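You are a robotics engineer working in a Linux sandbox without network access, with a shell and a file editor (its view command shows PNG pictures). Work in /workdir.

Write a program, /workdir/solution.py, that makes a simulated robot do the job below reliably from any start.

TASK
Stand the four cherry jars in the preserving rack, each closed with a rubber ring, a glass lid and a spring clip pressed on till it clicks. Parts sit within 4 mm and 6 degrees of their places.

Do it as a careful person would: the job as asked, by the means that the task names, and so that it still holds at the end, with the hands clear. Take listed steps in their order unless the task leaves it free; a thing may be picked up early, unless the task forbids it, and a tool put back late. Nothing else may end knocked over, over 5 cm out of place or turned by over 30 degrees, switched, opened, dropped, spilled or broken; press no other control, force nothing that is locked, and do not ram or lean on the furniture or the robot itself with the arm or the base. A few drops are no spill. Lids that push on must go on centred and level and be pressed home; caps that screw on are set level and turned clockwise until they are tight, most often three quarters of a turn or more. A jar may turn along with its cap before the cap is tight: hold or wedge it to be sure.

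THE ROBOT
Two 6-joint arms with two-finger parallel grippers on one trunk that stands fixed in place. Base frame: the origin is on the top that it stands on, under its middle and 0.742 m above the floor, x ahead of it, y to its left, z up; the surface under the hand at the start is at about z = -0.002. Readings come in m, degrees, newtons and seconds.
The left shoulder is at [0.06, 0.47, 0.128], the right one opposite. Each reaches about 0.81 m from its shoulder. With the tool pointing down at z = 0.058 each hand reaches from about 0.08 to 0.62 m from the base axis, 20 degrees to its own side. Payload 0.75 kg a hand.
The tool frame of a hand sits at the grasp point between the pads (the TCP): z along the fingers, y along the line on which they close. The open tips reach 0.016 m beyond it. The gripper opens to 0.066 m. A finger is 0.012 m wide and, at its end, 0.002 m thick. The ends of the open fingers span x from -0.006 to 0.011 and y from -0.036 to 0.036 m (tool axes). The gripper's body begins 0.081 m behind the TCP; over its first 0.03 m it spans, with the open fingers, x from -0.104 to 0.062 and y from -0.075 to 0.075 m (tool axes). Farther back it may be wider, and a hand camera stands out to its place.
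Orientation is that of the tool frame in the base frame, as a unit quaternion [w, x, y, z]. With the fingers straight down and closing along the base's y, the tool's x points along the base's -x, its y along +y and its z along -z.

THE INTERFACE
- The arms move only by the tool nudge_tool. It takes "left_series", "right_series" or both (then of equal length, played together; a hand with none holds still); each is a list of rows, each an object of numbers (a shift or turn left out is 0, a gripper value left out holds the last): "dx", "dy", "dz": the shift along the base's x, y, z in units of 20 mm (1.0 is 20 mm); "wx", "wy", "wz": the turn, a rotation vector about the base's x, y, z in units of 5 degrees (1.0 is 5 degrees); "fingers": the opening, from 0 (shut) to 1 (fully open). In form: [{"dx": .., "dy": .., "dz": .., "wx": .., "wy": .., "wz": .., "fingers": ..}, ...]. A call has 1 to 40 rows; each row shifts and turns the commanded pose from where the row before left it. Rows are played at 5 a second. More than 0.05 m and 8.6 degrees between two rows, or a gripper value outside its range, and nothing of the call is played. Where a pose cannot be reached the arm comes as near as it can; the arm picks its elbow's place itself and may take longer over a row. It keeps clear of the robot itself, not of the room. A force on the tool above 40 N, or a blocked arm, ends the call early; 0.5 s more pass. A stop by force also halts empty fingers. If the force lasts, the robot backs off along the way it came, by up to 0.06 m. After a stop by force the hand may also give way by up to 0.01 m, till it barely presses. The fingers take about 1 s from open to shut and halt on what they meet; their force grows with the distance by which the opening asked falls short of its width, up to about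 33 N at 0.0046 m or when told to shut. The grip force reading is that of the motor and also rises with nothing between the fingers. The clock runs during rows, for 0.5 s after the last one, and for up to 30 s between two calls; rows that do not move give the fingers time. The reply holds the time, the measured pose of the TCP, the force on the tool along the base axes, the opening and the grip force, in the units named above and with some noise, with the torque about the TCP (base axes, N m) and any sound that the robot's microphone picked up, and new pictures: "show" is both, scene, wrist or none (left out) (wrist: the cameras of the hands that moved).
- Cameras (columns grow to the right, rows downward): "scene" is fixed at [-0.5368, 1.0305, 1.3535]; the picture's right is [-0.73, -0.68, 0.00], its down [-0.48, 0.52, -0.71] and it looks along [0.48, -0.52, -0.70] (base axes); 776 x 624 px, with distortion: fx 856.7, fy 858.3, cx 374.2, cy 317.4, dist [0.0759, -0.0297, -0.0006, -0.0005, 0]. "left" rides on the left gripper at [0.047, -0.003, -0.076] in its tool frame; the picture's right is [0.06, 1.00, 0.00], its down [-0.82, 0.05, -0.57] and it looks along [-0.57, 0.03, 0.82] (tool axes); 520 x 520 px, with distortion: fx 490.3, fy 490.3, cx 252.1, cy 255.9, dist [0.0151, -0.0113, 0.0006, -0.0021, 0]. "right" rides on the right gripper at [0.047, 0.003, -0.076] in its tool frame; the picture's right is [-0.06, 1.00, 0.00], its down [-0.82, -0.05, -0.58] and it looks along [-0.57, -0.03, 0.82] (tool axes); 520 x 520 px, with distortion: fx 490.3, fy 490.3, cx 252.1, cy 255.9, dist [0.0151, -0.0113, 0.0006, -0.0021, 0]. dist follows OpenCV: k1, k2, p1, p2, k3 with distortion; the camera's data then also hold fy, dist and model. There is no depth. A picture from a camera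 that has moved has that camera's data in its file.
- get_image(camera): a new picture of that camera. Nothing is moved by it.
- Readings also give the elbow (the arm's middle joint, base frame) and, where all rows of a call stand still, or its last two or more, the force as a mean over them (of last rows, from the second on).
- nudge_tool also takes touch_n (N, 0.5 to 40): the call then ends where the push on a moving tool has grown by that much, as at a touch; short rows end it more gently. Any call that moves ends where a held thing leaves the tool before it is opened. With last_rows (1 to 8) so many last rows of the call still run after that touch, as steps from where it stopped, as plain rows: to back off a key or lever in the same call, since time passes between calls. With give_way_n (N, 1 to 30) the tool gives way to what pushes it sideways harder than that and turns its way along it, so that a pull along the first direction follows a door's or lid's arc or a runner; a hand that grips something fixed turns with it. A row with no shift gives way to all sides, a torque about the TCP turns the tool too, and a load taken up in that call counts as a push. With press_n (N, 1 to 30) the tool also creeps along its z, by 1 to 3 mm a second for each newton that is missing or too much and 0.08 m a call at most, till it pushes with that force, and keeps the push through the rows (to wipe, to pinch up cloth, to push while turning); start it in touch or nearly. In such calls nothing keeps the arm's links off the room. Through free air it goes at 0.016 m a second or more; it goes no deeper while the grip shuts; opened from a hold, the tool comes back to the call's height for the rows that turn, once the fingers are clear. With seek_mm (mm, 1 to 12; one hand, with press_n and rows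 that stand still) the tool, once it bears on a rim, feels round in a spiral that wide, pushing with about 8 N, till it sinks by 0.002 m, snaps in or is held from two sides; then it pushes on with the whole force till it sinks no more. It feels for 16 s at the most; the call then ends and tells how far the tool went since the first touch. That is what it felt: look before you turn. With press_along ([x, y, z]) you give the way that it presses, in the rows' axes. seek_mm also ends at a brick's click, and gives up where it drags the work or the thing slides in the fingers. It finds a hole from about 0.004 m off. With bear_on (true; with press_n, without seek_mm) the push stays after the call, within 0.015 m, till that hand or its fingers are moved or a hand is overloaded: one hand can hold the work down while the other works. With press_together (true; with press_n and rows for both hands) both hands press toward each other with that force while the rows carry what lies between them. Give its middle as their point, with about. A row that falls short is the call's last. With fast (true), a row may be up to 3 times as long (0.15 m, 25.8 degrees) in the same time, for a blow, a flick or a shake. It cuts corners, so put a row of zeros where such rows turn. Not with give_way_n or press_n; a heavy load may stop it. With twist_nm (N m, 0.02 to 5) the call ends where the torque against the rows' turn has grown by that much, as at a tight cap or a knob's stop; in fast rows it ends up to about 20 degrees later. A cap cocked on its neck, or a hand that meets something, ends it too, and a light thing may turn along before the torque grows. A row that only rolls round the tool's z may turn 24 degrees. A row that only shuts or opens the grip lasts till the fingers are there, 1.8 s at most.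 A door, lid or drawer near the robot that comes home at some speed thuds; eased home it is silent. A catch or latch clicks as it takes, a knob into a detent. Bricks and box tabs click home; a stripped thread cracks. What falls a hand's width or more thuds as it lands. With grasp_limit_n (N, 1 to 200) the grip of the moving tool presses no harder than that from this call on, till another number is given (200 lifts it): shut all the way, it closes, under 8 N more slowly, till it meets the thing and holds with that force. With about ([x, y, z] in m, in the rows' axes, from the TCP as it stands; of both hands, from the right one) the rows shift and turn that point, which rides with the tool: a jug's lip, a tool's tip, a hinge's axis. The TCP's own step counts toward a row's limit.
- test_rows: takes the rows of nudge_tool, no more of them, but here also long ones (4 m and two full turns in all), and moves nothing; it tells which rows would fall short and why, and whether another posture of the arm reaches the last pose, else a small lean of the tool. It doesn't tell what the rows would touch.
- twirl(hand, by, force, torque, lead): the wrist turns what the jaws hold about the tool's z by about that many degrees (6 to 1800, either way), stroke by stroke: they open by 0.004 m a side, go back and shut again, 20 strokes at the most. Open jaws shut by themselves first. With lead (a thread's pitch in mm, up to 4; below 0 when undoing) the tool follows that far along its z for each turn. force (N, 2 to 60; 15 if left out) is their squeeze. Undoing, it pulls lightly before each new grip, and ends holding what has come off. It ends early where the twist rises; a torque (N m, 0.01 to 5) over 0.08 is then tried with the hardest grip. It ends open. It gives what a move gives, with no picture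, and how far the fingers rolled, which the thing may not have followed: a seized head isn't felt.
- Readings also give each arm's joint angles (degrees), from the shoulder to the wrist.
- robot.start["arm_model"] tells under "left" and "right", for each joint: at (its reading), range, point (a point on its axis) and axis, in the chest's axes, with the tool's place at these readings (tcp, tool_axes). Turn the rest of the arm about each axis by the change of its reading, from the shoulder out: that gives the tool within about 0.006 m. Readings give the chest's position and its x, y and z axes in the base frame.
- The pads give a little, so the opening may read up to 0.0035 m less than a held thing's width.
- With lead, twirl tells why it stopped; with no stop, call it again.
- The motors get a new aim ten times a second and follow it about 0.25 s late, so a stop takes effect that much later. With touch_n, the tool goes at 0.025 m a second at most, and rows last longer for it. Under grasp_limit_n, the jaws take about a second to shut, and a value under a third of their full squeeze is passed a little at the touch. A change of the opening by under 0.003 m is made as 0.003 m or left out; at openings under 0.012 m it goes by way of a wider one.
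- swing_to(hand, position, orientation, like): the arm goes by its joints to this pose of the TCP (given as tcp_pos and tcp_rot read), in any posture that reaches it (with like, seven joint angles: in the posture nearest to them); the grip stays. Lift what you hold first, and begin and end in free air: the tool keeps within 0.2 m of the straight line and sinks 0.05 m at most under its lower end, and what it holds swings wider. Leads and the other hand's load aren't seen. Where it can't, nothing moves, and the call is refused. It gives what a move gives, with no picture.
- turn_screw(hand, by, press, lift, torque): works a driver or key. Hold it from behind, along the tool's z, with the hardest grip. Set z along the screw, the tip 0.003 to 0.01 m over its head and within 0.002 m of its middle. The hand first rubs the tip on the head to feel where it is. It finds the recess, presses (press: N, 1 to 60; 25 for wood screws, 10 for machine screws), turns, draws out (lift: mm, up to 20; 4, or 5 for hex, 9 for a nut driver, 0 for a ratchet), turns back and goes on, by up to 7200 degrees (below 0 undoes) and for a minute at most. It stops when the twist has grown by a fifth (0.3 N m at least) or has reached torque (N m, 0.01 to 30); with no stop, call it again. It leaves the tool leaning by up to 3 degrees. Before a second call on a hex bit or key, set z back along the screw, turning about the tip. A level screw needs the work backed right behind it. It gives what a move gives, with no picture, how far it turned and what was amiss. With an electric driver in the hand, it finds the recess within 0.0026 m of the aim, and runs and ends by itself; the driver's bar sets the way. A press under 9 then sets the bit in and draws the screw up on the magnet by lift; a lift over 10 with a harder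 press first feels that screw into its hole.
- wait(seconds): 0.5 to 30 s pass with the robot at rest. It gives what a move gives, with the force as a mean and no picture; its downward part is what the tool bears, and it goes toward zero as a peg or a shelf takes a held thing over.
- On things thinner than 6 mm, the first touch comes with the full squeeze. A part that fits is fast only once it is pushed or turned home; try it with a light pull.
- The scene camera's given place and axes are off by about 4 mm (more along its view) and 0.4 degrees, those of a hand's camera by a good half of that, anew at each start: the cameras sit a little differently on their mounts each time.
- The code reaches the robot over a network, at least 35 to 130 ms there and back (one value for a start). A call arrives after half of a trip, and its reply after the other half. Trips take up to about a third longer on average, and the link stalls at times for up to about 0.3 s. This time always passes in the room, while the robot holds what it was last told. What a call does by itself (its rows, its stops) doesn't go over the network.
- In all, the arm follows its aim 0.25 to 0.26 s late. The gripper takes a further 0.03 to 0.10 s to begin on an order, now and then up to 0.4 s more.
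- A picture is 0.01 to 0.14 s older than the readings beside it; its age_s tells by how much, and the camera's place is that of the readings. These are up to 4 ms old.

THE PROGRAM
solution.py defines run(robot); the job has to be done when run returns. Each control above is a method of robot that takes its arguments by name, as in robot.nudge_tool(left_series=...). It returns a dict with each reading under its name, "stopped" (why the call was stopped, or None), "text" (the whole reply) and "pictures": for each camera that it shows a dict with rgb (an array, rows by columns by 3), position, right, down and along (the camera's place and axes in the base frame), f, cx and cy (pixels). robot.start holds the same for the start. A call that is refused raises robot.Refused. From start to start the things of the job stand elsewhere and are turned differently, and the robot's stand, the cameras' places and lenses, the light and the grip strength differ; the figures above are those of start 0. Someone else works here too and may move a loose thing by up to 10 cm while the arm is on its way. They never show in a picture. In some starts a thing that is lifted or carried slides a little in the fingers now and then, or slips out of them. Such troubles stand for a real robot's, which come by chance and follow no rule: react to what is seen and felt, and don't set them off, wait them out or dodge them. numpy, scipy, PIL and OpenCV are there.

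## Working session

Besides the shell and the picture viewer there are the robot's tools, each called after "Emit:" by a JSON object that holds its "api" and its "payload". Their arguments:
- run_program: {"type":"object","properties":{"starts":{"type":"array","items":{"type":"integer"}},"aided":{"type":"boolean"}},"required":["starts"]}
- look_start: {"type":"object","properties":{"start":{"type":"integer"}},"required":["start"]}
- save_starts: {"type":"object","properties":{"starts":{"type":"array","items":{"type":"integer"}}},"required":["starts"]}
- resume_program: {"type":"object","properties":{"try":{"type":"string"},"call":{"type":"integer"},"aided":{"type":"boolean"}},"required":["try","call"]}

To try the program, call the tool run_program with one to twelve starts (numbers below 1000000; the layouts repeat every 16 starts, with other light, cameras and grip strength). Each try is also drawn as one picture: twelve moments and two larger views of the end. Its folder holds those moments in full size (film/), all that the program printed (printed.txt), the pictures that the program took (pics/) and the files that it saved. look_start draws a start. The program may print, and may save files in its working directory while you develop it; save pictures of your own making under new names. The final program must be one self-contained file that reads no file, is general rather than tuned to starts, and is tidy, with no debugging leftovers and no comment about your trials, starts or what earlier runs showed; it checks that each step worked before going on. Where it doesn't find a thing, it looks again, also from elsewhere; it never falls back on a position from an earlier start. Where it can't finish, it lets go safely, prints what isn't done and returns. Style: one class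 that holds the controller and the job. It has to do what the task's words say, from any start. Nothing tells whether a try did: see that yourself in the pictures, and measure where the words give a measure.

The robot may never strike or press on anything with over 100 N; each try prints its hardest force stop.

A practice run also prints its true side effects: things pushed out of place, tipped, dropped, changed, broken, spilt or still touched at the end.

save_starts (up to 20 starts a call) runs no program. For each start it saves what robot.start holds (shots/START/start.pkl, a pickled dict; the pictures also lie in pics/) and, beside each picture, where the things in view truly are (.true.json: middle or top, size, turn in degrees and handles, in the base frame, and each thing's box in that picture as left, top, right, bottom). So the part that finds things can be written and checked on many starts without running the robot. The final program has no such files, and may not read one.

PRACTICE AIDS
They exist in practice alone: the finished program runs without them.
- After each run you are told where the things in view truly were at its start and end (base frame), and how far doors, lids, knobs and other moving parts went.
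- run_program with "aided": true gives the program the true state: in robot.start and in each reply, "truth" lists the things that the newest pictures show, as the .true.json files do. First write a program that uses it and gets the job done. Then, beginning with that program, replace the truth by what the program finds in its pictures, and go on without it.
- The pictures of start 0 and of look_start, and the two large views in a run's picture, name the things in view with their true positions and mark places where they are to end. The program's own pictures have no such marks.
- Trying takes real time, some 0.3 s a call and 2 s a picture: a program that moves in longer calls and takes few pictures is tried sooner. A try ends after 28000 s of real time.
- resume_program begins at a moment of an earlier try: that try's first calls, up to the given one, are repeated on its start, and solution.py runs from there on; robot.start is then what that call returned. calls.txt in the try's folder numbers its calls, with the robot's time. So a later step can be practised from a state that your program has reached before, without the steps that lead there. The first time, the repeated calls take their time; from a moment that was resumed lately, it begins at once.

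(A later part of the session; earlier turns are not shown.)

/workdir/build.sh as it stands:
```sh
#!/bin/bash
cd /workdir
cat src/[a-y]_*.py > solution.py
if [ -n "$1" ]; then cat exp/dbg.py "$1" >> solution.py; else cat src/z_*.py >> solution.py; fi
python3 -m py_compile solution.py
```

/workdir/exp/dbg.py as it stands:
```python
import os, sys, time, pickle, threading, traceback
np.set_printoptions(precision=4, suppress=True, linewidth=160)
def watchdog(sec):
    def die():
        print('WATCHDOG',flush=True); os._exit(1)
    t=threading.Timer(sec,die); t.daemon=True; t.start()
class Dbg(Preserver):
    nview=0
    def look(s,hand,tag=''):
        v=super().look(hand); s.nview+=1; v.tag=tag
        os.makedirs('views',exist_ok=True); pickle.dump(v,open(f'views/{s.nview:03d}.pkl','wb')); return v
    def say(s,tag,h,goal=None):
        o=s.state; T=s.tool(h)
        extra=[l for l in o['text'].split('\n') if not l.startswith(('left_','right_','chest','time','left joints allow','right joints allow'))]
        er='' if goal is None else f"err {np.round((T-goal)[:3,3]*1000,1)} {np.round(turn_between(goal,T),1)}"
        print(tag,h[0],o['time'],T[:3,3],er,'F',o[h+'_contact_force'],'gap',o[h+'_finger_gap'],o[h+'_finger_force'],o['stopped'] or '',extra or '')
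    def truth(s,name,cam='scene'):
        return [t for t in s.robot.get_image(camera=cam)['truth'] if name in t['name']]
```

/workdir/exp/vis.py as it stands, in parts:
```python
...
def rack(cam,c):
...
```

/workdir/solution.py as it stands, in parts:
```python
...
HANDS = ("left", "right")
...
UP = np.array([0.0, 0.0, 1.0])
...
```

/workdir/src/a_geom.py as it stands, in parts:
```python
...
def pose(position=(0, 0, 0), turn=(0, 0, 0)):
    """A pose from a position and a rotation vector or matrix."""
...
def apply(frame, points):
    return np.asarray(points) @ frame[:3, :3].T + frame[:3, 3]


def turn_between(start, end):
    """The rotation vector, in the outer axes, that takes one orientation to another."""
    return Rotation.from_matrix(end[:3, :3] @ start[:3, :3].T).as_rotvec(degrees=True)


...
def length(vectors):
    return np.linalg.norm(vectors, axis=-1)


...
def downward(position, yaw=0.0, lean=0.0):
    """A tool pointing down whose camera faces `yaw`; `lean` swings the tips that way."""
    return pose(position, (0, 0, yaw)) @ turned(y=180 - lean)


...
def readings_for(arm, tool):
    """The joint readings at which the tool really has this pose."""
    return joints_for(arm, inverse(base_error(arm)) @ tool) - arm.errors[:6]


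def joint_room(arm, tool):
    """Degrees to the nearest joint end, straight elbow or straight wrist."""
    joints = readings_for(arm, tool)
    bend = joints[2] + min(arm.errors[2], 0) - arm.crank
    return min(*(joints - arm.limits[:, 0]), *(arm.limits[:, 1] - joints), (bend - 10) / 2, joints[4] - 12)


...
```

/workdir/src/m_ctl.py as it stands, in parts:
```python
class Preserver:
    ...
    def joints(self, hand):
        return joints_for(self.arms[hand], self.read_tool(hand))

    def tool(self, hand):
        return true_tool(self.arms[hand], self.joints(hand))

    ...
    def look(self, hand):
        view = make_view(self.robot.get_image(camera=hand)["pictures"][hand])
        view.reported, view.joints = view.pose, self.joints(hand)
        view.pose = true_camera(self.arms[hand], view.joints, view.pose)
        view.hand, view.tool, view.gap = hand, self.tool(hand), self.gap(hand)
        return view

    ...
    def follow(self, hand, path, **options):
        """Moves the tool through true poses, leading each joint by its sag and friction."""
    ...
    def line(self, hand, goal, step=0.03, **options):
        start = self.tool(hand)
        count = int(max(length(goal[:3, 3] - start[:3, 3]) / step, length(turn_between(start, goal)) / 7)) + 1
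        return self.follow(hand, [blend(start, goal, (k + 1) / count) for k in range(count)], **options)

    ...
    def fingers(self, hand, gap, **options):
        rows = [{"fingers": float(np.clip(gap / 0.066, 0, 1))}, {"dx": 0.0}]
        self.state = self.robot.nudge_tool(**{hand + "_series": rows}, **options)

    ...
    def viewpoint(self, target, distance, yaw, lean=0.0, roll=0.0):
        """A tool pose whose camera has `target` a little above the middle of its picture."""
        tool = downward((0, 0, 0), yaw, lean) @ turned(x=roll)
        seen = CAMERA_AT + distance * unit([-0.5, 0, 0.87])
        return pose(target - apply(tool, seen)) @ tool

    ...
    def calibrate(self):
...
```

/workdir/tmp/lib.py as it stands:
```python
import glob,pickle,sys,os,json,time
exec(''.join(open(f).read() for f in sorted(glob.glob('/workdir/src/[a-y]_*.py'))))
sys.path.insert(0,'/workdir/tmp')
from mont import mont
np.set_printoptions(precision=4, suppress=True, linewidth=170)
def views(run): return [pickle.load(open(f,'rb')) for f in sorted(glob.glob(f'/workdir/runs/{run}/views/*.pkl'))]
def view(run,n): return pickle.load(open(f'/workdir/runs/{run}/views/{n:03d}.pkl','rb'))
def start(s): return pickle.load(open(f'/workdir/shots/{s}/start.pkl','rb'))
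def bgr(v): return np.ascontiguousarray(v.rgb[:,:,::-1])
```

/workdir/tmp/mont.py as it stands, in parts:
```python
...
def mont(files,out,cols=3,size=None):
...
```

```bash
cd /workdir && python3 - <<'E'
import json,glob
for s in range(16):
    T={}
    for f in glob.glob(f'/workdir/shots/{s}/pics/*.true.json'):
        for t in json.load(open(f))['things']: T[(t['name'],tuple(t['centre']))]=t
    out=f'{s}: '
    for n,k in (('preserving rack','R'),('cherry jar','J'),('rubber ring','r'),('glass lid','L'),('spring clip','C')):
        out+=k+' '+' '.join(f"{t['centre'][0]*1000:.0f},{t['centre'][1]*1000:.0f}"+(f"/{t['tilt']:.0f}" if t['tilt'] else '')+(f"@{t['yaw']:.0f}" if k in 'R' else '') for t in T.values() if t['name']==n)+' '
    print(out)
E
cat tmp/mont.py; cat tmp/an6.py | head -40; cat runs/007_start7/calls.txt | head -8; cat runs/007_start7/printed.txt | head -12
```

```text
0: R 376,57@-76 J 427,266 382,342 405,537 329,236 r 256,-140 265,-238 273,-335 351,-132 L 491,-234 299,-191 443,-105 398,-279 C 212,511/180 183,212/90 159,311/180 
1: R 336,47@-93 J 419,205 296,441 297,309 335,207 r 174,-140 175,-238 176,-336 269,-139 L 411,-244 283,-201 364,-138 344,-358 C 201,405/90 31,283/90 212,273/90 
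2: R 294,-41@-87 J 438,163 385,445/11 282,262 332,171 r 288,-210 299,-308 310,-405 383,-200 L 505,-400 364,-289 485,-203 366,-477 C 146,305/90 184,233/90 207,153/90 
3: R 389,-47@-89 J 450,116 474,253 394,379 341,143 r 292,-240 308,-336 323,-433 386,-225 L 557,-457/10 527,-307 447,-209 437,-361 C 183,344/82 174,249/90 158,53/90 
4: R 368,31@-4 J 494,226 404,498/14 436,363 400,235 r 246,-138 239,-236 232,-333 341,-145 L 383,-368 295,-196 426,-144 302,-286 C 257,392/90 278,333/90 244,263/90 
5: R 333,-20@-93 J 436,161 501,253 378,358 354,161 r 238,-197 233,-294 227,-392 333,-202 L 442,-440 422,-305 412,-172 295,-293 C 237,430/180 92,162/90 255,135/90 
6: R 307,72@85 J 424,251 385,356 443,468 329,253 r 229,-110 227,-208 225,-306 323,-111 L 431,-321 317,-185 408,-86 175,-383 C 114,223/90 180,333/90 
7: R 357,-8@-83 J 428,193 352,416 442,402 315,193 r 254,-185 250,-283 246,-381 349,-189 L 462,-367 353,-424 454,-170 298,-325 C 120,314/90 98,190/90 243,168 
8: R 296,42@-103 J 441,249 450,358 418,457 324,284 r 214,-142 216,-240 217,-338 309,-140 L 467,-305/12 364,-230 404,-138 274,-331 C 225,489/90 153,260/90 314,457/90 
9: R 334,30@-91 J 444,179 420,312 405,514/86 328,210 r 246,-150 245,-248 244,-346 341,-152 L 440,-426 353,-261 403,-159 328,-412/10 C 231,418/90 231,299/90 146,197/90 
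10: R 401,-6@174 J 466,179 572,289/86 433,417 371,212 r 220,-172 214,-270 208,-368 315,-178 L 449,-336 347,-286 409,-183 317,-398 C 225,411/90 121,159/90 272,267/90 
11: R 391,-7@-99 J 499,148 459,291 515,415 393,189 r 255,-161 244,-258 232,-355 350,-172 L 240,-424/10 340,-326 444,-183 328,-226 C 261,420/90 312,241/90 242,235/81 
12: R 333,41@-92 J 440,206 376,294 573,428/86 355,210 r 250,-152 247,-250 345,-154 L 469,-428/8 353,-212 440,-157 431,-322 C 213,430/111 257,182/90 191,338/90 291,317/90 
13: R 345,-51@-82 J 442,146 324,363 469,295 336,153 r 286,-226 296,-323 307,-421 381,-216 L 510,-469/9 427,-318 475,-206 421,-493 C 164,360/90 179,124/90 186,232/90 
14: R 366,88@-91 J 438,269 306,572/86 438,533/13 318,291 r 254,-98 254,-196 254,-294 349,-98 L 450,-355/11 432,-234 435,-91 316,-253 C 205,492/90 243,358 179,321/90 
15: R 327,52@-91 J 433,235 363,417 469,388 332,210 r 213,-118 213,-216 214,-314 308,-118 L 426,-299 343,-326 403,-117 284,-190 C 211,509/90 149,186/90 243,194/90 
import sys, cv2, numpy as np, os
def mont(files,out,cols=3,size=None):
    ims=[]
    for f in files:
        im=cv2.imread(f) if isinstance(f,str) else f.copy()
        if size: im=cv2.resize(im,(size,int(size*im.shape[0]/im.shape[1])),interpolation=cv2.INTER_AREA)
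        if isinstance(f,str): cv2.putText(im,os.path.basename(f)[:-4],(5,18),0,0.6,(0,255,255),2)
        ims.append(im)
    H=max(i.shape[0] for i in ims); W=max(i.shape[1] for i in ims)
    rows=(len(ims)+cols-1)//cols
    o=np.zeros((rows*H,min(cols,len(ims))*W,3),np.uint8)
    for k,im in enumerate(ims):
        r,c=divmod(k,cols); o[r*H:r*H+im.shape[0],c*W:c*W+im.shape[1]]=im
    cv2.imwrite(out,o)
if __name__=='__main__':
    mont(sys.argv[4:],sys.argv[1],int(sys.argv[2]),int(sys.argv[3]) or None)
from lib import *
V,rack,arms=pickle.load(open('V7.pkl','rb'))
def rect(v,T,ur,vr_,res=0.000125):
    u,z=np.meshgrid(np.arange(*ur,res),np.arange(*vr_,res)); im=sample(bgr(v),project(v,apply(T,np.stack([u,0*u,z],-1))))
    k=0.001/res; o=im.copy()
    for a in range(int(ur[0]*1000),int(ur[1]*1000),5): x=int((a-ur[0]*1000)*k); im[:,x]=(255,128,0); cv2.putText(o,str(a),(x+1,12),0,0.35,(0,0,0))
    for a in range(int(vr_[0]*1000),int(vr_[1]*1000),5): y=int((a-vr_[0]*1000)*k); im[y]=(255,128,0); cv2.putText(o,str(a),(0,y-2),0,0.35,(0,0,0))
    return cv2.addWeighted(im,0.35,o,0.65,0)
v=V[-2]; c=np.array([0.352,0.4175,0.007]); d=c-v.pose[:3,3]; print(v.pose[:3,3])
a=rect(v,pose(c,(0,0,np.degrees(np.arctan2(d[1],d[0]))+90)),(-0.04,0.04),(-0.01,0.085))
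v=V[31]; print(v.pose[:3,3],v.tag)
b=rect(v,pose((0.337,0.3175,0.021),(0,0,-146))@turned(x=90),(-0.04,0.04),(-0.025,0.025))
L=pickle.load(open('/workdir/runs/003_start7/log.pkl','rb')); im=cv2.imread('/workdir/runs/003_start7/pics/069_left.png')[10:250,210:500]
mont([a,np.vstack([b,cv2.resize(im,(640,530),interpolation=cv2.INTER_CUBIC)])],'m.png',2)
1 1.4 s swing_to
2 2.7 s swing_to
3 5.4 s nudge_tool
4 6.2 s nudge_tool
5 6.3 s get_image
6 8.2 s nudge_tool
7 9.0 s nudge_tool
8 9.2 s get_image
skip left 0.28 0 -10 0 0.18904727030417365 0.028367365476429818
sightings 19 [4.2296 6.0831 4.1146 7.414  4.0979 3.4284] [ 0.3586 -0.0101  0.0029] [0.     0.     6.3353]
[ 0.67  0.37  0.23 -0.75  0.94 -0.61  0.    0.01  0.01 -0.04 -0.01 -0.    0.03 -0.   -0.04  0.3   0.04  0.7 ]
[ 0.02 -0.1   0.25  0.08 -0.76 -0.84 -0.    0.01  0.01  0.04 -0.    0.   -0.05  0.13  0.03  1.07 -0.24 -0.18]
 |-0.4  0.7  1.8 | 0.5 -0.9  1.4 | 0.1 -0.1 -1.4  down 0.016  0.3  0.7 -1.2
 |-0.1 -1.5 -2.8 | 0.7 -0.9  1.1 | 0.3  0.2  0.9  down 0.006 -0.2  1.4 -0.2
 |-1.4  0.4  1.3 | 0.1  0.3  0.4 | 0.0 -0.2  0.6  down 0.002 -0.1 -0.1  0.7
 |-0.4  0.2  0.0 | 0.4  0.1 -0.8 |-0.2  1.1 -0.1  down 0.016 -0.9  1.8  0.9
 | 1.2  1.8  0.9 | 1.3 -0.7  1.0 |-0.6  0.2 -4.2  down 0.006 -0.7 -0.8  0.9
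 | 1.4 -1.6  0.5 |-0.4 -0.4  0.9 |-0.6 -0.0  1.1  down 0.002  0.1 -0.1  1.2
 |-0.1 -0.5  0.7 |-0.5 -0.3 -1.0 |-1.0 -0.0 -1.0  down 0.016  0.8 -1.5  1.1
 | 2.0 -0.8  1.3 | 0.0  0.2 -0.4 | 0.2  0.1 -0.6  down 0.006 -1.0  1.0 -0.8
```

```bash
cd /workdir && ls runs/003_start7/pics | head -100 | tr '\n' ' '; python3 tmp/mont.py tmp/m.png 3 520 runs/003_start7/pics/082*.png runs/003_start7/pics/084*.png runs/003_start7/pics/088*.png runs/003_start7/pics/090*.png runs/003_start7/pics/069*.png runs/003_start7/pics/063*.png
```

```text
000_left.json 000_left.png 000_right.json 000_right.png 000_scene.json 000_scene.png 054_left.json 054_left.png 056_left.json 056_left.png 058_left.json 058_left.png 061_left.json 061_left.png 064_left.json 064_left.png 066_left.json 066_left.png 069_left.json 069_left.png 071_left.json 071_left.png 073_left.json 073_left.png 076_left.json 076_left.png 078_left.json 078_left.png 082_right.json 082_right.png 084_right.json 084_right.png 088_right.json 088_right.png 090_right.json 090_right.png [ WARN:0@0.049] global loadsave.cpp:275 findDecoder imread_('runs/003_start7/pics/063*.png'): can't open/read file: check file path/integrity
Traceback (most recent call last):
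  File "/workdir/tmp/mont.py", line 16, in <module>
    mont(sys.argv[4:],sys.argv[1],int(sys.argv[2]),int(sys.argv[3]) or None)
    ~~~~^^^^^^^^^^^^^^^^^^^^^^^^^^^^^^^^^^^^^^^^^^^^^^^^^^^^^^^^^^^^^^^^^^^^
  File "/workdir/tmp/mont.py", line 6, in mont
    if size: im=cv2.resize(im,(size,int(size*im.shape[0]/im.shape[1])),interpolation=cv2.INTER_AREA)
                                             ^^^^^^^^
AttributeError: 'NoneType' object has no attribute 'shape'
```

```bash
cd /workdir && python3 tmp/mont.py tmp/m.png 3 520 runs/003_start7/pics/082*.png runs/003_start7/pics/084*.png runs/003_start7/pics/088*.png runs/003_start7/pics/090*.png runs/003_start7/pics/069*.png runs/003_start7/pics/061*.png
```

```text
(no output)
```

View /workdir/tmp/m.png

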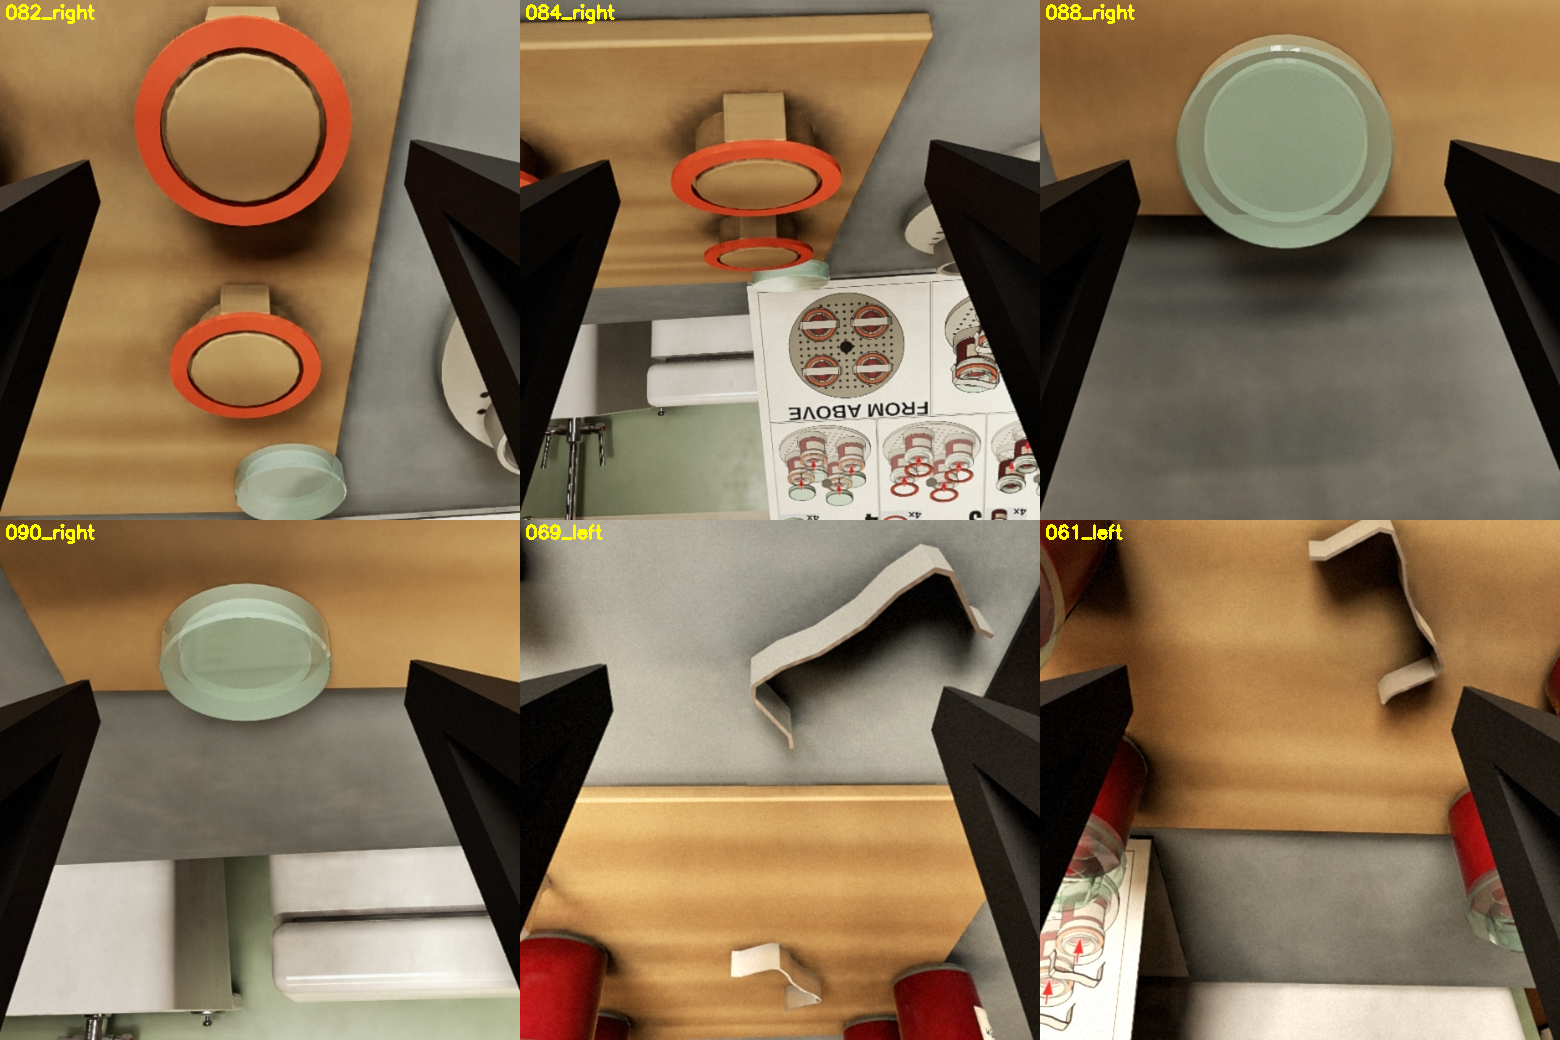

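```bash
cd /workdir && cat > exp/e2.py <<'E'
class X(Dbg):
    def reach(s,h,g,step=0.03,tol=0.001):
        s.line(h,g,step)
        for _ in range(3):
            if length((s.tool(h)-g)[:3,3])<tol: break
            s.trim[h]+=0.5*(readings_for(s.arms[h],g)-s.joints(h)); s.line(h,g)
    def up(s,g,d): return pose((0,0,d))@g
    def near(s,name,xy):
        t=min(s.truth(name),key=lambda t:length(np.array(t['centre'][:2])-xy))
        print('   truth',name,t['centre'],t['size'],t['yaw'],t['tilt'],t['foot_top_z']); return t
    def at(s,t,dz): return np.array([*t['centre'][:2],t['foot_top_z'][0]+dz])+s.gauge
    def grip(s,c,yaw,lean,depth): return downward(c,yaw,lean)@pose((0,0,-depth))
    def pick(s,h,g,tag,gaps=(0,),force=200,opening=0.066):
        s.fingers(h,opening); hi=g.copy(); hi[2,3]=0.21; s.line(h,hi); s.look(h,tag+' hi')
        s.reach(h,s.up(g,0.07)); s.look(h,tag+' pre'); s.reach(h,s.up(g,0.03)); s.look(h,tag+' pre2'); s.line(h,g,0.006); s.say('down',h,g); s.look(h,tag+' open')
        for a in gaps: s.fingers(h,a,grasp_limit_n=force); s.say('shut',h,g); s.look(h,tag+' shut')
        s.line(h,s.up(g,0.03),0.01); s.line(h,hi); s.say('lift',h,hi); s.look(h,tag+' held')
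    def put(s,h,g,tag,opening=0.066,clear=0.03):
        hi=g.copy(); hi[2,3]=min(0.21,g[2,3]+0.07); print('room',joint_room(s.arms[h],hi),joint_room(s.arms[h],g))
        s.line(h,hi); s.look(h,tag+' over'); s.reach(h,s.up(g,clear)); s.say('pre',h,s.up(g,clear)); s.look(h,tag+' over2')
        s.line(h,s.up(g,0.004),0.004); s.say('d',h,g)
        for d in (0,-0.004,-0.008): s.follow(h,[s.up(g,d+0.002),s.up(g,d)]); s.say('d%g'%d,h,g)
        s.look(h,tag+' down'); s.follow(h,[s.up(g,0)]); s.say('ease',h,g); s.fingers(h,opening); s.say('open',h,g); s.line(h,s.up(g,0.03),0.008); s.line(h,hi); s.look(h,tag+' done')
def run(robot):
    watchdog(1200)
    s=X(robot); s.calibrate(); home={h:s.tool(h) for h in HANDS}
    pickle.dump((s.arms,s.rack),open('cal.pkl','wb'))
    t=s.near('rack',(0.3,0)); s.gauge=s.rack[:3,3]-[*t['centre'][:2],t['foot_top_z'][0]+0.008]; print('gauge',s.gauge)
    C=[apply(s.rack,(0.042,0.042,0)),apply(s.rack,(-0.042,0.042,0))]
    h='left'; J=[]
    for xy,c,yaw,lean in (((0.352,0.416),C[0],-50,0),((0.315,0.193),C[1],-40,20)):
        t=s.near('jar',xy); s.pick(h,s.grip(s.at(t,0.061),-20,lean,0.004),'jar')
        s.put(h,s.grip(c+0.061*UP,-100 if not lean else yaw,lean,0.004),'jar'); J.append(s.near('jar',c[:2]))
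    s.line(h,home[h]); h='right'
    for xy,j,yaw,lean in (((0.250,-0.283),J[0],60,25),((0.254,-0.185),J[1],90,10)):
        t=s.near('ring',xy); s.pick(h,s.grip(s.at(t,0.0012),0,lean,0.011),'ring',(0.058,0.055,0.052) if lean>20 else (0,),200 if lean>20 else 3)
        s.put(h,s.grip(s.at(j,0.0655),yaw,lean,0.011),'ring',clear=0.018); s.near('ring',j['centre'][:2])
    for xy,j,yaw,lean in (((0.462,-0.367),J[0],60,25),((0.353,-0.424),J[1],90,10)):
        t=s.near('lid',xy); s.pick(h,s.grip(s.at(t,0.008),10,lean,0.011),'lid',force=15)
        s.put(h,s.grip(s.at(j,0.0665+0.008),yaw,lean,0.011),'lid',clear=0.018); s.near('lid',j['centre'][:2])
    s.line(h,home[h]); h='left'; j=J[1]; ry=turn_between(np.eye(4),s.rack)[2]
    t=s.near('clip',(0.243,0.168)); yaw=(t['yaw']+150)%180-150
    s.pick(h,s.grip(s.at(t,0.0245),yaw,0,0.012),'clip',force=20,opening=0.03)
    s.put(h,s.grip(s.at(j,0.0785+0.005),ry-90,0,0.012),'clip',opening=0.03,clear=0.03); s.near('clip',j['centre'][:2])
    s.fingers(h,0); g=s.grip(s.at(j,0.080),ry-90,0,0.016); s.reach(h,s.up(g,0.018)); s.line(h,g,0.003); s.say('touch',h,g)
    for f in range(3,31,3):
        s.load[h]=-f; s.follow(h,[g]); s.say('press%d'%f,h,g)
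    s.look(h,'pressed'); s.load[h]=0; s.follow(h,[g]); s.line(h,s.up(g,0.06)); s.look(h,'end'); s.near('clip',j['centre'][:2])
    s.fingers(h,0.066); s.line(h,s.viewpoint(s.at(j,0.07),0.2,-20,10)); s.look(h,'end'); s.line(h,home[h])
E
./build.sh exp/e2.py
```

```text
(no output)
```

Emit:
{"api": "run_program", "payload": {"starts": [7], "aided": true}}

```text
start 7: the program ran to its end; ended at 361 s after 351 calls; force stops 0; side effects: none; picture: runs/008_start7/film.png
truly, at the start (base frame, m): preserving rack middle [0.357, -0.008, 0.056], turned -83.0 degrees; cherry jar middle [0.428, 0.193, 0.043], turned 15.0 degrees; rubber ring middle [0.254, -0.185, 0.024], turned -92.0 degrees; glass lid middle [0.462, -0.367, 0.013], turned -4.0 degrees; cherry jar middle [0.352, 0.416, 0.043], turned -162.0 degrees; rubber ring middle [0.25, -0.283, 0.024], turned -92.0 degrees; glass lid middle [0.353, -0.424, 0.013], turned 35.0 degrees; cherry jar middle [0.442, 0.402, 0.043], turned 171.0 degrees; rubber ring middle [0.246, -0.381, 0.024], turned -92.0 degrees; glass lid middle [0.454, -0.17, 0.013], turned 24.0 degrees; cherry jar middle [0.315, 0.193, 0.043], turned 93.0 degrees; rubber ring middle [0.349, -0.189, 0.024], turned -92.0 degrees; glass lid middle [0.298, -0.325, 0.013], turned 153.0 degrees; spring clip middle [0.12, 0.314, 0.006], turned -48.0 degrees; spring clip middle [0.098, 0.19, 0.006], turned 96.0 degrees; spring clip middle [0.243, 0.168, 0.021], turned -86.0 degrees
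truly, at the end (base frame, m): preserving rack middle [0.358, -0.005, 0.056], turned -83.0 degrees; cherry jar middle [0.428, 0.193, 0.043], turned 15.0 degrees; rubber ring middle [0.255, -0.181, 0.025], turned -91.0 degrees; glass lid middle [0.394, 0.042, 0.079], turned 47.0 degrees; cherry jar middle [0.394, 0.043, 0.043], turned 115.0 degrees; rubber ring middle [0.248, -0.282, 0.025], turned -101.0 degrees; glass lid middle [0.31, 0.029, 0.079], turned 119.0 degrees; cherry jar middle [0.442, 0.402, 0.043], turned 171.0 degrees; rubber ring middle [0.246, -0.38, 0.024], turned -92.0 degrees; glass lid middle [0.455, -0.169, 0.013], turned 24.0 degrees; cherry jar middle [0.31, 0.03, 0.043], turned 69.0 degrees; rubber ring middle [0.349, -0.188, 0.024], turned -92.0 degrees; glass lid middle [0.298, -0.324, 0.013], turned 153.0 degrees; spring clip middle [0.12, 0.314, 0.006], turned -48.0 degrees; spring clip middle [0.098, 0.19, 0.006], turned 96.0 degrees; spring clip middle [0.31, 0.03, 0.075], turned -83.0 degrees
2] err [ 0.3 -1.3 -1.3] [-0.1  0.1  0. ] F [0.1, -0.4, 1.4] gap 0.0296 0.1  
shut l 316.8 [0.2415 0.1702 0.0405] err [ 0.1 -0.2 -3. ] [ 0.2  0.2 -0.1] F [-0.6, 0.4, 2.1] gap 0.0129 17.5  
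lift l 320.2 [0.241  0.1716 0.2076] err [-0.5  1.2 -2.4] [0.1 0.2 0.3] F [0.4, -0.6, -2.6] gap 0.0129 17.7  
room 17.83302087179036 23.694147019611336
pre l 324.6 [0.306  0.0321 0.1321] err [ 0.5 -0.3 -0.4] [-0.1 -0.1  0.1] F [3.1, -4.0, -0.3] gap 0.0129 17.6  
d l 327.0 [0.3054 0.0314 0.1089] err [-0.1 -0.9  6.4] [-0.4 -0.3 -0.2] F [-0.1, -0.2, 2.0] gap 0.0129 17.6  
d0 l 328.0 [0.3058 0.0315 0.1054] err [ 0.3 -0.9  3. ] [-0.3 -0.   0. ] F [-0.1, -0.4, 1.0] gap 0.0129 17.3  
d-0.004 l 329.1 [0.3062 0.0325 0.1017] err [ 0.7  0.1 -0.7] [-0.  -0.2  0.1] F [0.1, -0.3, 1.5] gap 0.0129 17.0  
d-0.008 l 330.1 [0.3062 0.0319 0.1007] err [ 0.7 -0.5 -1.8] [-0.2 -0.2  0.1] F [0.9, 1.0, 14.4] gap 0.0129 16.9  
ease l 331.2 [0.3064 0.0309 0.1048] err [ 0.9 -1.5  2.3] [-0.3 -0.2 -0.1] F [-0.5, 1.2, -2.7] gap 0.0129 17.1  
open l 332.4 [0.3067 0.0304 0.107 ] err [ 1.2 -1.9  4.5] [-0.3 -0.2  0.1] F [-0.1, 1.3, -1.8] gap 0.03 0.0  
   truth clip [0.31, 0.03, 0.077] [0.067, 0.014, 0.028] -83.0 0 [0.063, 0.091]
touch l 341.3 [0.3049 0.0314 0.1047] err [-0.6 -1.   1.7] [-0.  -0.3 -0.1] F [0.4, -0.6, 11.3] gap 0.0 4.7  ['heard: snap']
press3 l 342.2 [0.3051 0.0315 0.1047] err [-0.4 -0.9  1.7] [-0.3  0.1 -0.2] F [-0.1, 0.7, 13.6] gap 0.0 4.8  
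press6 l 343.0 [0.3052 0.0315 0.1046] err [-0.3 -0.9  1.7] [-0.3 -0.1  0.1] F [-1.7, 0.5, 13.0] gap 0.0 4.7  
press9 l 343.9 [0.3051 0.0319 0.1047] err [-0.4 -0.5  1.7] [-0.  -0.   0.1] F [-0.3, 0.7, 10.1] gap 0.0 4.9  
press12 l 344.7 [0.3053 0.0319 0.1047] err [-0.2 -0.5  1.7] [-0.  -0.   0.1] F [0.6, 0.3, 10.6] gap 0.0 4.3  
press15 l 345.6 [0.3053 0.0318 0.1047] err [-0.2 -0.6  1.7] [-0.1 -0.1  0.1] F [-1.0, 0.2, 18.5] gap 0.0 4.1  
press18 l 346.4 [0.3051 0.0319 0.1046] err [-0.4 -0.5  1.7] [-0.3 -0.1  0.1] F [0.6, -0.2, 18.7] gap 0.0 4.3  
press21 l 347.5 [0.3053 0.0315 0.1046] err [-0.2 -0.9  1.6] [0.1 0.1 0.1] F [-2.9, 5.3, 16.9] gap 0.0 5.3  
press24 l 348.5 [0.3051 0.0317 0.1047] err [-0.4 -0.7  1.7] [-0.  -0.   0.1] F [1.7, -2.8, 16.5] gap 0.0 4.9  
press27 l 349.3 [0.3052 0.0321 0.1047] err [-0.3 -0.3  1.7] [-0.3 -0.2  0.1] F [1.5, -3.1, 17.0] gap 0.0 4.1  
press30 l 350.4 [0.3054 0.0317 0.1045] err [-0.1 -0.7  1.5] [0.  0.2 0.1] F [-4.6, 5.5, 22.0] gap 0.0 4.6  
   truth clip [0.31, 0.03, 0.075] [0.067, 0.014, 0.028] -83.0 0 [0.062, 0.089]
```

```bash
cd /workdir && head -92 runs/008_start7/printed.txt | sed -E 's/\[ *-?0\.[0-9]+ +-?0\.[0-9]+ +-?0\.[0-9]+ *\] err/err/' | cut -c1-130; cd tmp; python3 - <<'E'
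from lib import *
V=views('008_start7'); print([(i,v.tag) for i,v in enumerate(V) if v.tag.endswith('hi') or v.tag in('end','pressed')])
E
```

```text
skip left 0.28 0 -10 0 0.18818051671055955 0.3691255708725363
sightings 18 [0.4737 0.4177 0.3146 0.5682 0.9281 0.7042] [ 0.3555 -0.0056  0.007 ] [0.     0.     7.4543]
[ 0.6  -0.27 -0.62 -0.54  2.58 -1.64  0.19  0.27 -0.41  0.02  0.63 -0.64 -1.77  1.37 -0.12 -0.16 -0.19]
[ 0.5  -0.04 -0.09 -0.08 -0.67 -1.47 -0.19 -0.27  0.41 -0.04  0.12  0.39 -0.23 -2.8  -0.3   0.29  0.12]
   truth rack [0.357, -0.008, 0.056] [0.194, 0.194, 0.114] -83.0 0 [-0.001, 0.113]
gauge [-0.0015  0.0024 -0.    ]
   truth jar [0.352, 0.416, 0.043] [0.058, 0.058, 0.073] -162.0 0 [0.007, 0.08]
down l 79.2 err [-0.8  0.7  0.8] [0.3 0.3 0.3] F [-0.4, 0.2, 1.4] gap 0.0661 0.1  
shut l 81.2 err [-0.5 -0.2 -0.6] [0.1 0.2 0.3] F [-0.8, 1.3, 3.7] gap 0.0559 32.0  
lift l 84.4 err [ 0.   0.2 -1.9] [ 0.2  0.2 -0.4] F [-0.1, 0.2, -3.7] gap 0.0555 31.1  
room 10.859134891996973 17.218777837850997
pre l 92.5 err [1.2 0.5 0.4] [-0.2 -0.1 -0.1] F [-0.2, -0.8, -2.3] gap 0.0555 31.1  
d l 94.9 err [1.2 1.5 5.3] [ 0.   0.1 -0. ] F [-1.5, 2.8, -0.7] gap 0.0555 30.6  
d0 l 95.9 err [2.1 0.2 2. ] [-0.2 -0.1 -0. ] F [-0.8, 0.6, -0.5] gap 0.0555 31.2  
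d-0.004 l 97.0 err [ 2.8 -1.2 -0.5] [-0.4 -0.5  0.2] F [-0.4, -0.3, 12.4] gap 0.0555 31.4  
d-0.008 l 98.0 err [ 2.5 -1.4 -0.6] [-0.4 -0.6 -0.1] F [0.3, 1.3, 13.4] gap 0.0555 30.9  
ease l 99.1 err [ 1.5 -1.5  0.8] [-0.3 -0.4 -0.2] F [2.5, -3.7, -1.8] gap 0.0555 30.6  
open l 100.3 err [ 0.8 -1.6  0.8] [-0.4 -0.1 -0.2] F [-0.1, 0.4, -1.3] gap 0.0657 0.0  
   truth jar [0.392, 0.041, 0.043] [0.058, 0.058, 0.073] 117.0 0 [0.007, 0.08]
   truth jar [0.315, 0.193, 0.043] [0.058, 0.058, 0.073] 93.0 0 [0.007, 0.08]
down l 116.1 err [ 2.3 -0.  -0.6] [ 0.2 -0.   0.2] F [0.0, -1.5, 1.6] gap 0.0657 0.1  
shut l 118.0 err [ 2.  -0.6 -1.1] [ 0.1  0.2 -0.2] F [-0.4, 0.0, 2.1] gap 0.0555 32.0  
lift l 121.2 err [-0.  -0.6  0.1] [-0.   0.5 -0.6] F [0.4, -0.7, -3.3] gap 0.0555 31.9  
room 31.915401044583113 33.10374915969035
pre l 127.8 err [-0.8 -0.2 -0.9] [-0.1  0.3  0.1] F [0.6, -0.5, -4.1] gap 0.0555 32.3  
d l 130.2 err [0.3 0.9 5.1] [-0.4 -0.3  0.4] F [0.0, -0.3, -0.1] gap 0.0555 31.8  
d0 l 131.4 err [ 0.8 -0.4  1.6] [-0.4 -0.3 -0. ] F [-0.1, -0.3, -0.6] gap 0.0555 32.4  
d-0.004 l 132.4 err [ 0.5 -1.1 -1. ] [-0.4 -0.3  0.1] F [0.3, 0.1, 0.7] gap 0.0555 32.0  
d-0.008 l 133.4 err [ 1.6 -2.4 -1.2] [-0.8 -0.8 -0.3] F [-3.4, 1.7, 14.1] gap 0.0555 32.1  
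ease l 134.6 err [ 0.9 -0.9 -0.4] [-0.5 -0.5 -0. ] F [1.4, -1.9, -3.0] gap 0.0555 31.7  
open l 135.8 err [ 0.2 -1.   2.2] [-0.5 -0.4 -0.2] F [-0.3, -0.7, -2.0] gap 0.0657 0.0  
   truth jar [0.307, 0.03, 0.043] [0.058, 0.058, 0.073] 73.0 0 [0.007, 0.08]
   truth ring [0.25, -0.283, 0.024] [0.057, 0.057, 0.002] -92.0 0 [0.023, 0.025]
down r 152.4 err [ 0.8  0.9 -1.2] [0.1 0.2 0.4] F [-0.4, 0.7, 0.9] gap 0.0661 0.0  
shut r 153.7 err [ 0.1  0.1 -1.8] [0.1 0.2 0.4] F [0.5, 0.7, 1.2] gap 0.0581 0.1  
shut r 155.1 err [ 0.4 -0.2 -1.8] [0.  0.1 0.2] F [0.3, 0.1, 1.6] gap 0.0562 11.1  
shut r 156.5 err [ 0.4 -0.2 -1.8] [0.  0.1 0.2] F [-0.9, 0.1, 3.2] gap 0.0559 30.7  
lift r 159.7 err [ -4.   -4.1 -21.4] [-1.   0.4  0.4] F [0.4, 1.2, -2.1] gap 0.0524 0.0  
room 17.248999585568853 22.149082193969775
pre r 167.5 err [-0.   0.3  0.7] [-0.2  0.   0.1] F [-3.6, -3.9, -1.4] gap 0.0524 0.1  
d r 169.3 err [0.9 1.  6.6] [ 0.2 -0.   0.2] F [-2.6, -2.3, 12.9] gap 0.0524 0.1  
d0 r 170.3 err [1.4 1.9 6.4] [ 0.7 -0.4  0.1] F [-2.8, -3.7, 13.9] gap 0.0524 0.3  
d-0.004 r 171.4 err [1.8 2.6 6.3] [ 0.9 -0.5  0.1] F [-3.2, -5.6, 16.3] gap 0.0524 0.0  
d-0.008 r 172.4 err [1.8 2.7 6.3] [ 1.1 -0.7  0.1] F [-2.9, -5.2, 16.6] gap 0.0524 0.4  
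ease r 173.3 err [1.8 2.7 6.3] [ 1.1 -0.7 -0. ] F [2.2, 0.9, 12.8] gap 0.0524 0.3  
open r 175.3 err [1.4 2.7 6.4] [ 1.1 -0.5 -0.1] F [-1.2, -1.6, -0.9] gap 0.0661 0.1  ["right hand out of reach, approached as far 
   truth ring [0.243, 0.168, 0.021] [0.067, 0.014, 0.028] -86.0 0 [0.007, 0.034]
   truth ring [0.254, -0.185, 0.024] [0.057, 0.057, 0.002] -92.0 0 [0.023, 0.025]
down r 191.1 err [1.5 1.9 0.2] [-0.1 -0.3 -0.2] F [0.2, 0.2, 0.8] gap 0.0661 0.0  
shut r 193.1 err [ 1.5  1.5 -0.2] [-0.2 -0.3 -0.2] F [-0.4, 0.1, 0.6] gap 0.0574 2.9  
lift r 197.0 err [ -7.9  -8.2 -12.4] [-0.7  0.7  1.4] F [-0.1, -0.1, -1.5] gap 0.0163 0.0  
room 14.379332260524983 20.198723998427624
pre r 204.4 err [-0.7 -2.8 -0.9] [ 0.4 -0.   0.2] F [-2.5, -5.4, -0.7] gap 0.0 13.7  
d r 205.9 err [ 1.4  0.5 13.7] [ 1.4 -0.7  0. ] F [0.1, -4.6, 6.4] gap 0.0 14.0  
d0 r 207.0 err [ 1.6  0.6 13.5] [ 1.5 -0.7 -0.1] F [0.8, -3.9, 19.2] gap 0.0 13.9  
d-0.004 r 208.2 err [ 1.7  0.7 13.6] [ 1.7 -0.7  0.1] F [0.2, -5.7, 14.9] gap 0.0 13.2  
d-0.008 r 209.4 err [ 2.5  1.1 13.6] [ 1.8 -0.9  0. ] F [-1.9, -7.7, 23.9] gap 0.0 13.4  
ease r 210.5 err [ 2.4  1.1 13.7] [ 1.8 -0.9 -0.2] F [0.0, -2.3, 8.6] gap 0.0 13.5  
open r 212.8 err [ 3.7  0.5 14.2] [ 1.8 -1.1 -0.3] F [0.7, 0.8, 0.6] gap 0.0657 0.1  
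   truth ring [0.243, 0.168, 0.021] [0.067, 0.014, 0.028] -86.0 0 [0.007, 0.034]
   truth lid [0.462, -0.367, 0.013] [0.058, 0.058, 0.012] -4.0 0 [0.007, 0.019]
down r 231.2 err [ 4.4 -0.8  0.4] [ 0.1 -0.5 -0.5] F [-1.7, 0.1, 3.9] gap 0.0657 0.0  
shut r 233.0 err [4.8 0.1 0.5] [-0.2 -0.7 -0.7] F [-2.4, -0.1, 7.2] gap 0.0566 15.6  
lift r 236.5 err [-18.4   2.5   5.4] [1.4 0.2 3.2] F [0.0, 0.2, -1.4] gap 0.0566 15.6  
room 16.395955978893113 21.663312311153156
pre r 244.4 err [-2.3 -1.2  2.3] [ 0.2 -0.1  0.4] F [-2.5, -3.5, -1.0] gap 0.0566 16.2  
d r 246.4 err [-0.6 -0.6  6.8] [ 0.  -0.1  0.2] F [-0.1, -0.7, 1.9] gap 0.0566 15.8  
d0 r 247.4 err [0.1 0.3 6.5] [ 0.2 -0.1  0. ] F [-2.2, -4.9, 6.0] gap 0.0566 16.0  
d-0.004 r 248.4 err [1.8 1.5 3.9] [ 0.8 -0.5 -0. ] F [0.1, 0.4, 5.2] gap 0.0566 15.7  
d-0.008 r 249.5 err [2.2 2.4 1.5] [ 0.9 -0.4  0. ] F [-0.4, -1.7, 7.5] gap 0.0566 15.8  
ease r 250.4 err [0.6 0.2 1.6] [ 0.3 -0.2 -0.2] F [2.9, 3.6, 5.3] gap 0.0566 15.9  
open r 252.1 err [0.4 0.3 1.6] [ 0.3  0.1 -0.2] F [-0.1, -0.2, -0.8] gap 0.0661 0.1  
   truth lid [0.394, 0.042, 0.079] [0.058, 0.058, 0.012] 47.0 0 [0.073, 0.085]
   truth lid [0.352, -0.423, 0.013] [0.058, 0.058, 0.012] 35.0 0 [0.007, 0.019]
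down r 271.5 err [ 3.9  1.2 -1.5] [ 0.2 -0.  -0.2] F [-2.3, 0.6, 6.2] gap 0.0661 0.1  
shut r 273.2 err [ 4.5  2.9 -1.6] [ 0.  -0.1 -0.5] F [-3.5, 1.2, 13.4] gap 0.0574 12.8  
lift r 276.8 err [-18.8  -1.9   0.8] [0.4 0.1 1.5] F [0.1, 0.3, -2.2] gap 0.0574 15.6  
room 13.340982216995357 19.624739180990368
pre r 285.4 err [-2.7 -3.3  0.8] [0.  0.2 0.3] F [-2.0, -4.1, -0.8] gap 0.057 14.8  
d r 287.1 err [-1.8 -1.1  4.6] [0.5 0.  0.3] F [-1.7, -2.4, 3.4] gap 0.057 15.1  
d0 r 288.4 err [-0.9  0.4  4.5] [ 0.8 -0.2  0.4] F [-1.5, -2.7, 6.3] gap 0.057 14.0  
d-0.004 r 289.6 err [ 0.2  1.  -1.5] [ 0.9 -0.   0.2] F [-0.7, 0.4, 3.7] gap 0.057 14.2  
d-0.008 r 290.8 err [ 0.3  2.1 -4.5] [ 1.3 -0.1 -0.1] F [2.1, 3.8, 10.4] gap 0.057 14.9  
ease r 291.9 err [-0.1  0.2 -4.2] [ 0.8 -0.   0. ] F [1.4, 0.5, 1.7] gap 0.0566 13.6  
open r 293.2 err [-1.2 -2.2 -3.9] [0.1 0.3 0.1] F [-2.0, -2.9, -0.7] gap 0.0661 0.0  
   truth lid [0.308, 0.031, 0.079] [0.058, 0.058, 0.012] 118.0 0 [0.073, 0.085]
   truth clip [0.243, 0.168, 0.021] [0.067, 0.014, 0.028] -86.0 0 [0.007, 0.034]
down l 315.0 err [ 0.3 -1.3 -1.3] [-0.1  0.1  0. ] F [0.1, -0.4, 1.4] gap 0.0296 0.1  
shut l 316.8 err [ 0.1 -0.2 -3. ] [ 0.2  0.2 -0.1] F [-0.6, 0.4, 2.1] gap 0.0129 17.5  
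lift l 320.2 err [-0.5  1.2 -2.4] [0.1 0.2 0.3] F [0.4, -0.6, -2.6] gap 0.0129 17.7  
room 17.83302087179036 23.694147019611336
pre l 324.6 err [ 0.5 -0.3 -0.4] [-0.1 -0.1  0.1] F [3.1, -4.0, -0.3] gap 0.0129 17.6  
[(19, 'jar hi'), (29, 'jar hi'), (39, 'ring hi'), (51, 'ring hi'), (61, 'lid hi'), (71, 'lid hi'), (81, 'clip hi'), (91, 'pressed'), (92, 'end'), (93, 'end')]
```

```bash
cd /workdir/tmp; python3 - <<'E'
from lib import *
V=views('008_start7')
def t(i):
    im=bgr(V[i]); cv2.putText(im,f'{i} {V[i].tag}',(5,20),0,0.7,(0,255,255),2); return im
mont([t(i) for i in (41,42,45,46,53,54,55,56)],'m.png',4,400)
mont([t(i) for i in (22,24,25,28,35,36,66,70,76,80,84,86,87,89,90,93)],'m2.png',4,400)
E
grep -n "" ../runs/008_start7/calls.txt | sed -n 150,165p
```

```text
150:150 153.7 s nudge_tool
151:151 153.9 s get_image
152:152 155.1 s nudge_tool
153:153 155.2 s get_image
154:154 156.5 s nudge_tool
155:155 156.6 s get_image
156:156 157.9 s nudge_tool
157:157 159.7 s nudge_tool
158:158 159.9 s get_image
159:159 163.1 s nudge_tool
160:160 163.2 s get_image
161:161 164.5 s nudge_tool
162:162 165.5 s nudge_tool
163:163 166.5 s nudge_tool
164:164 167.5 s nudge_tool
165:165 167.7 s get_image
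```

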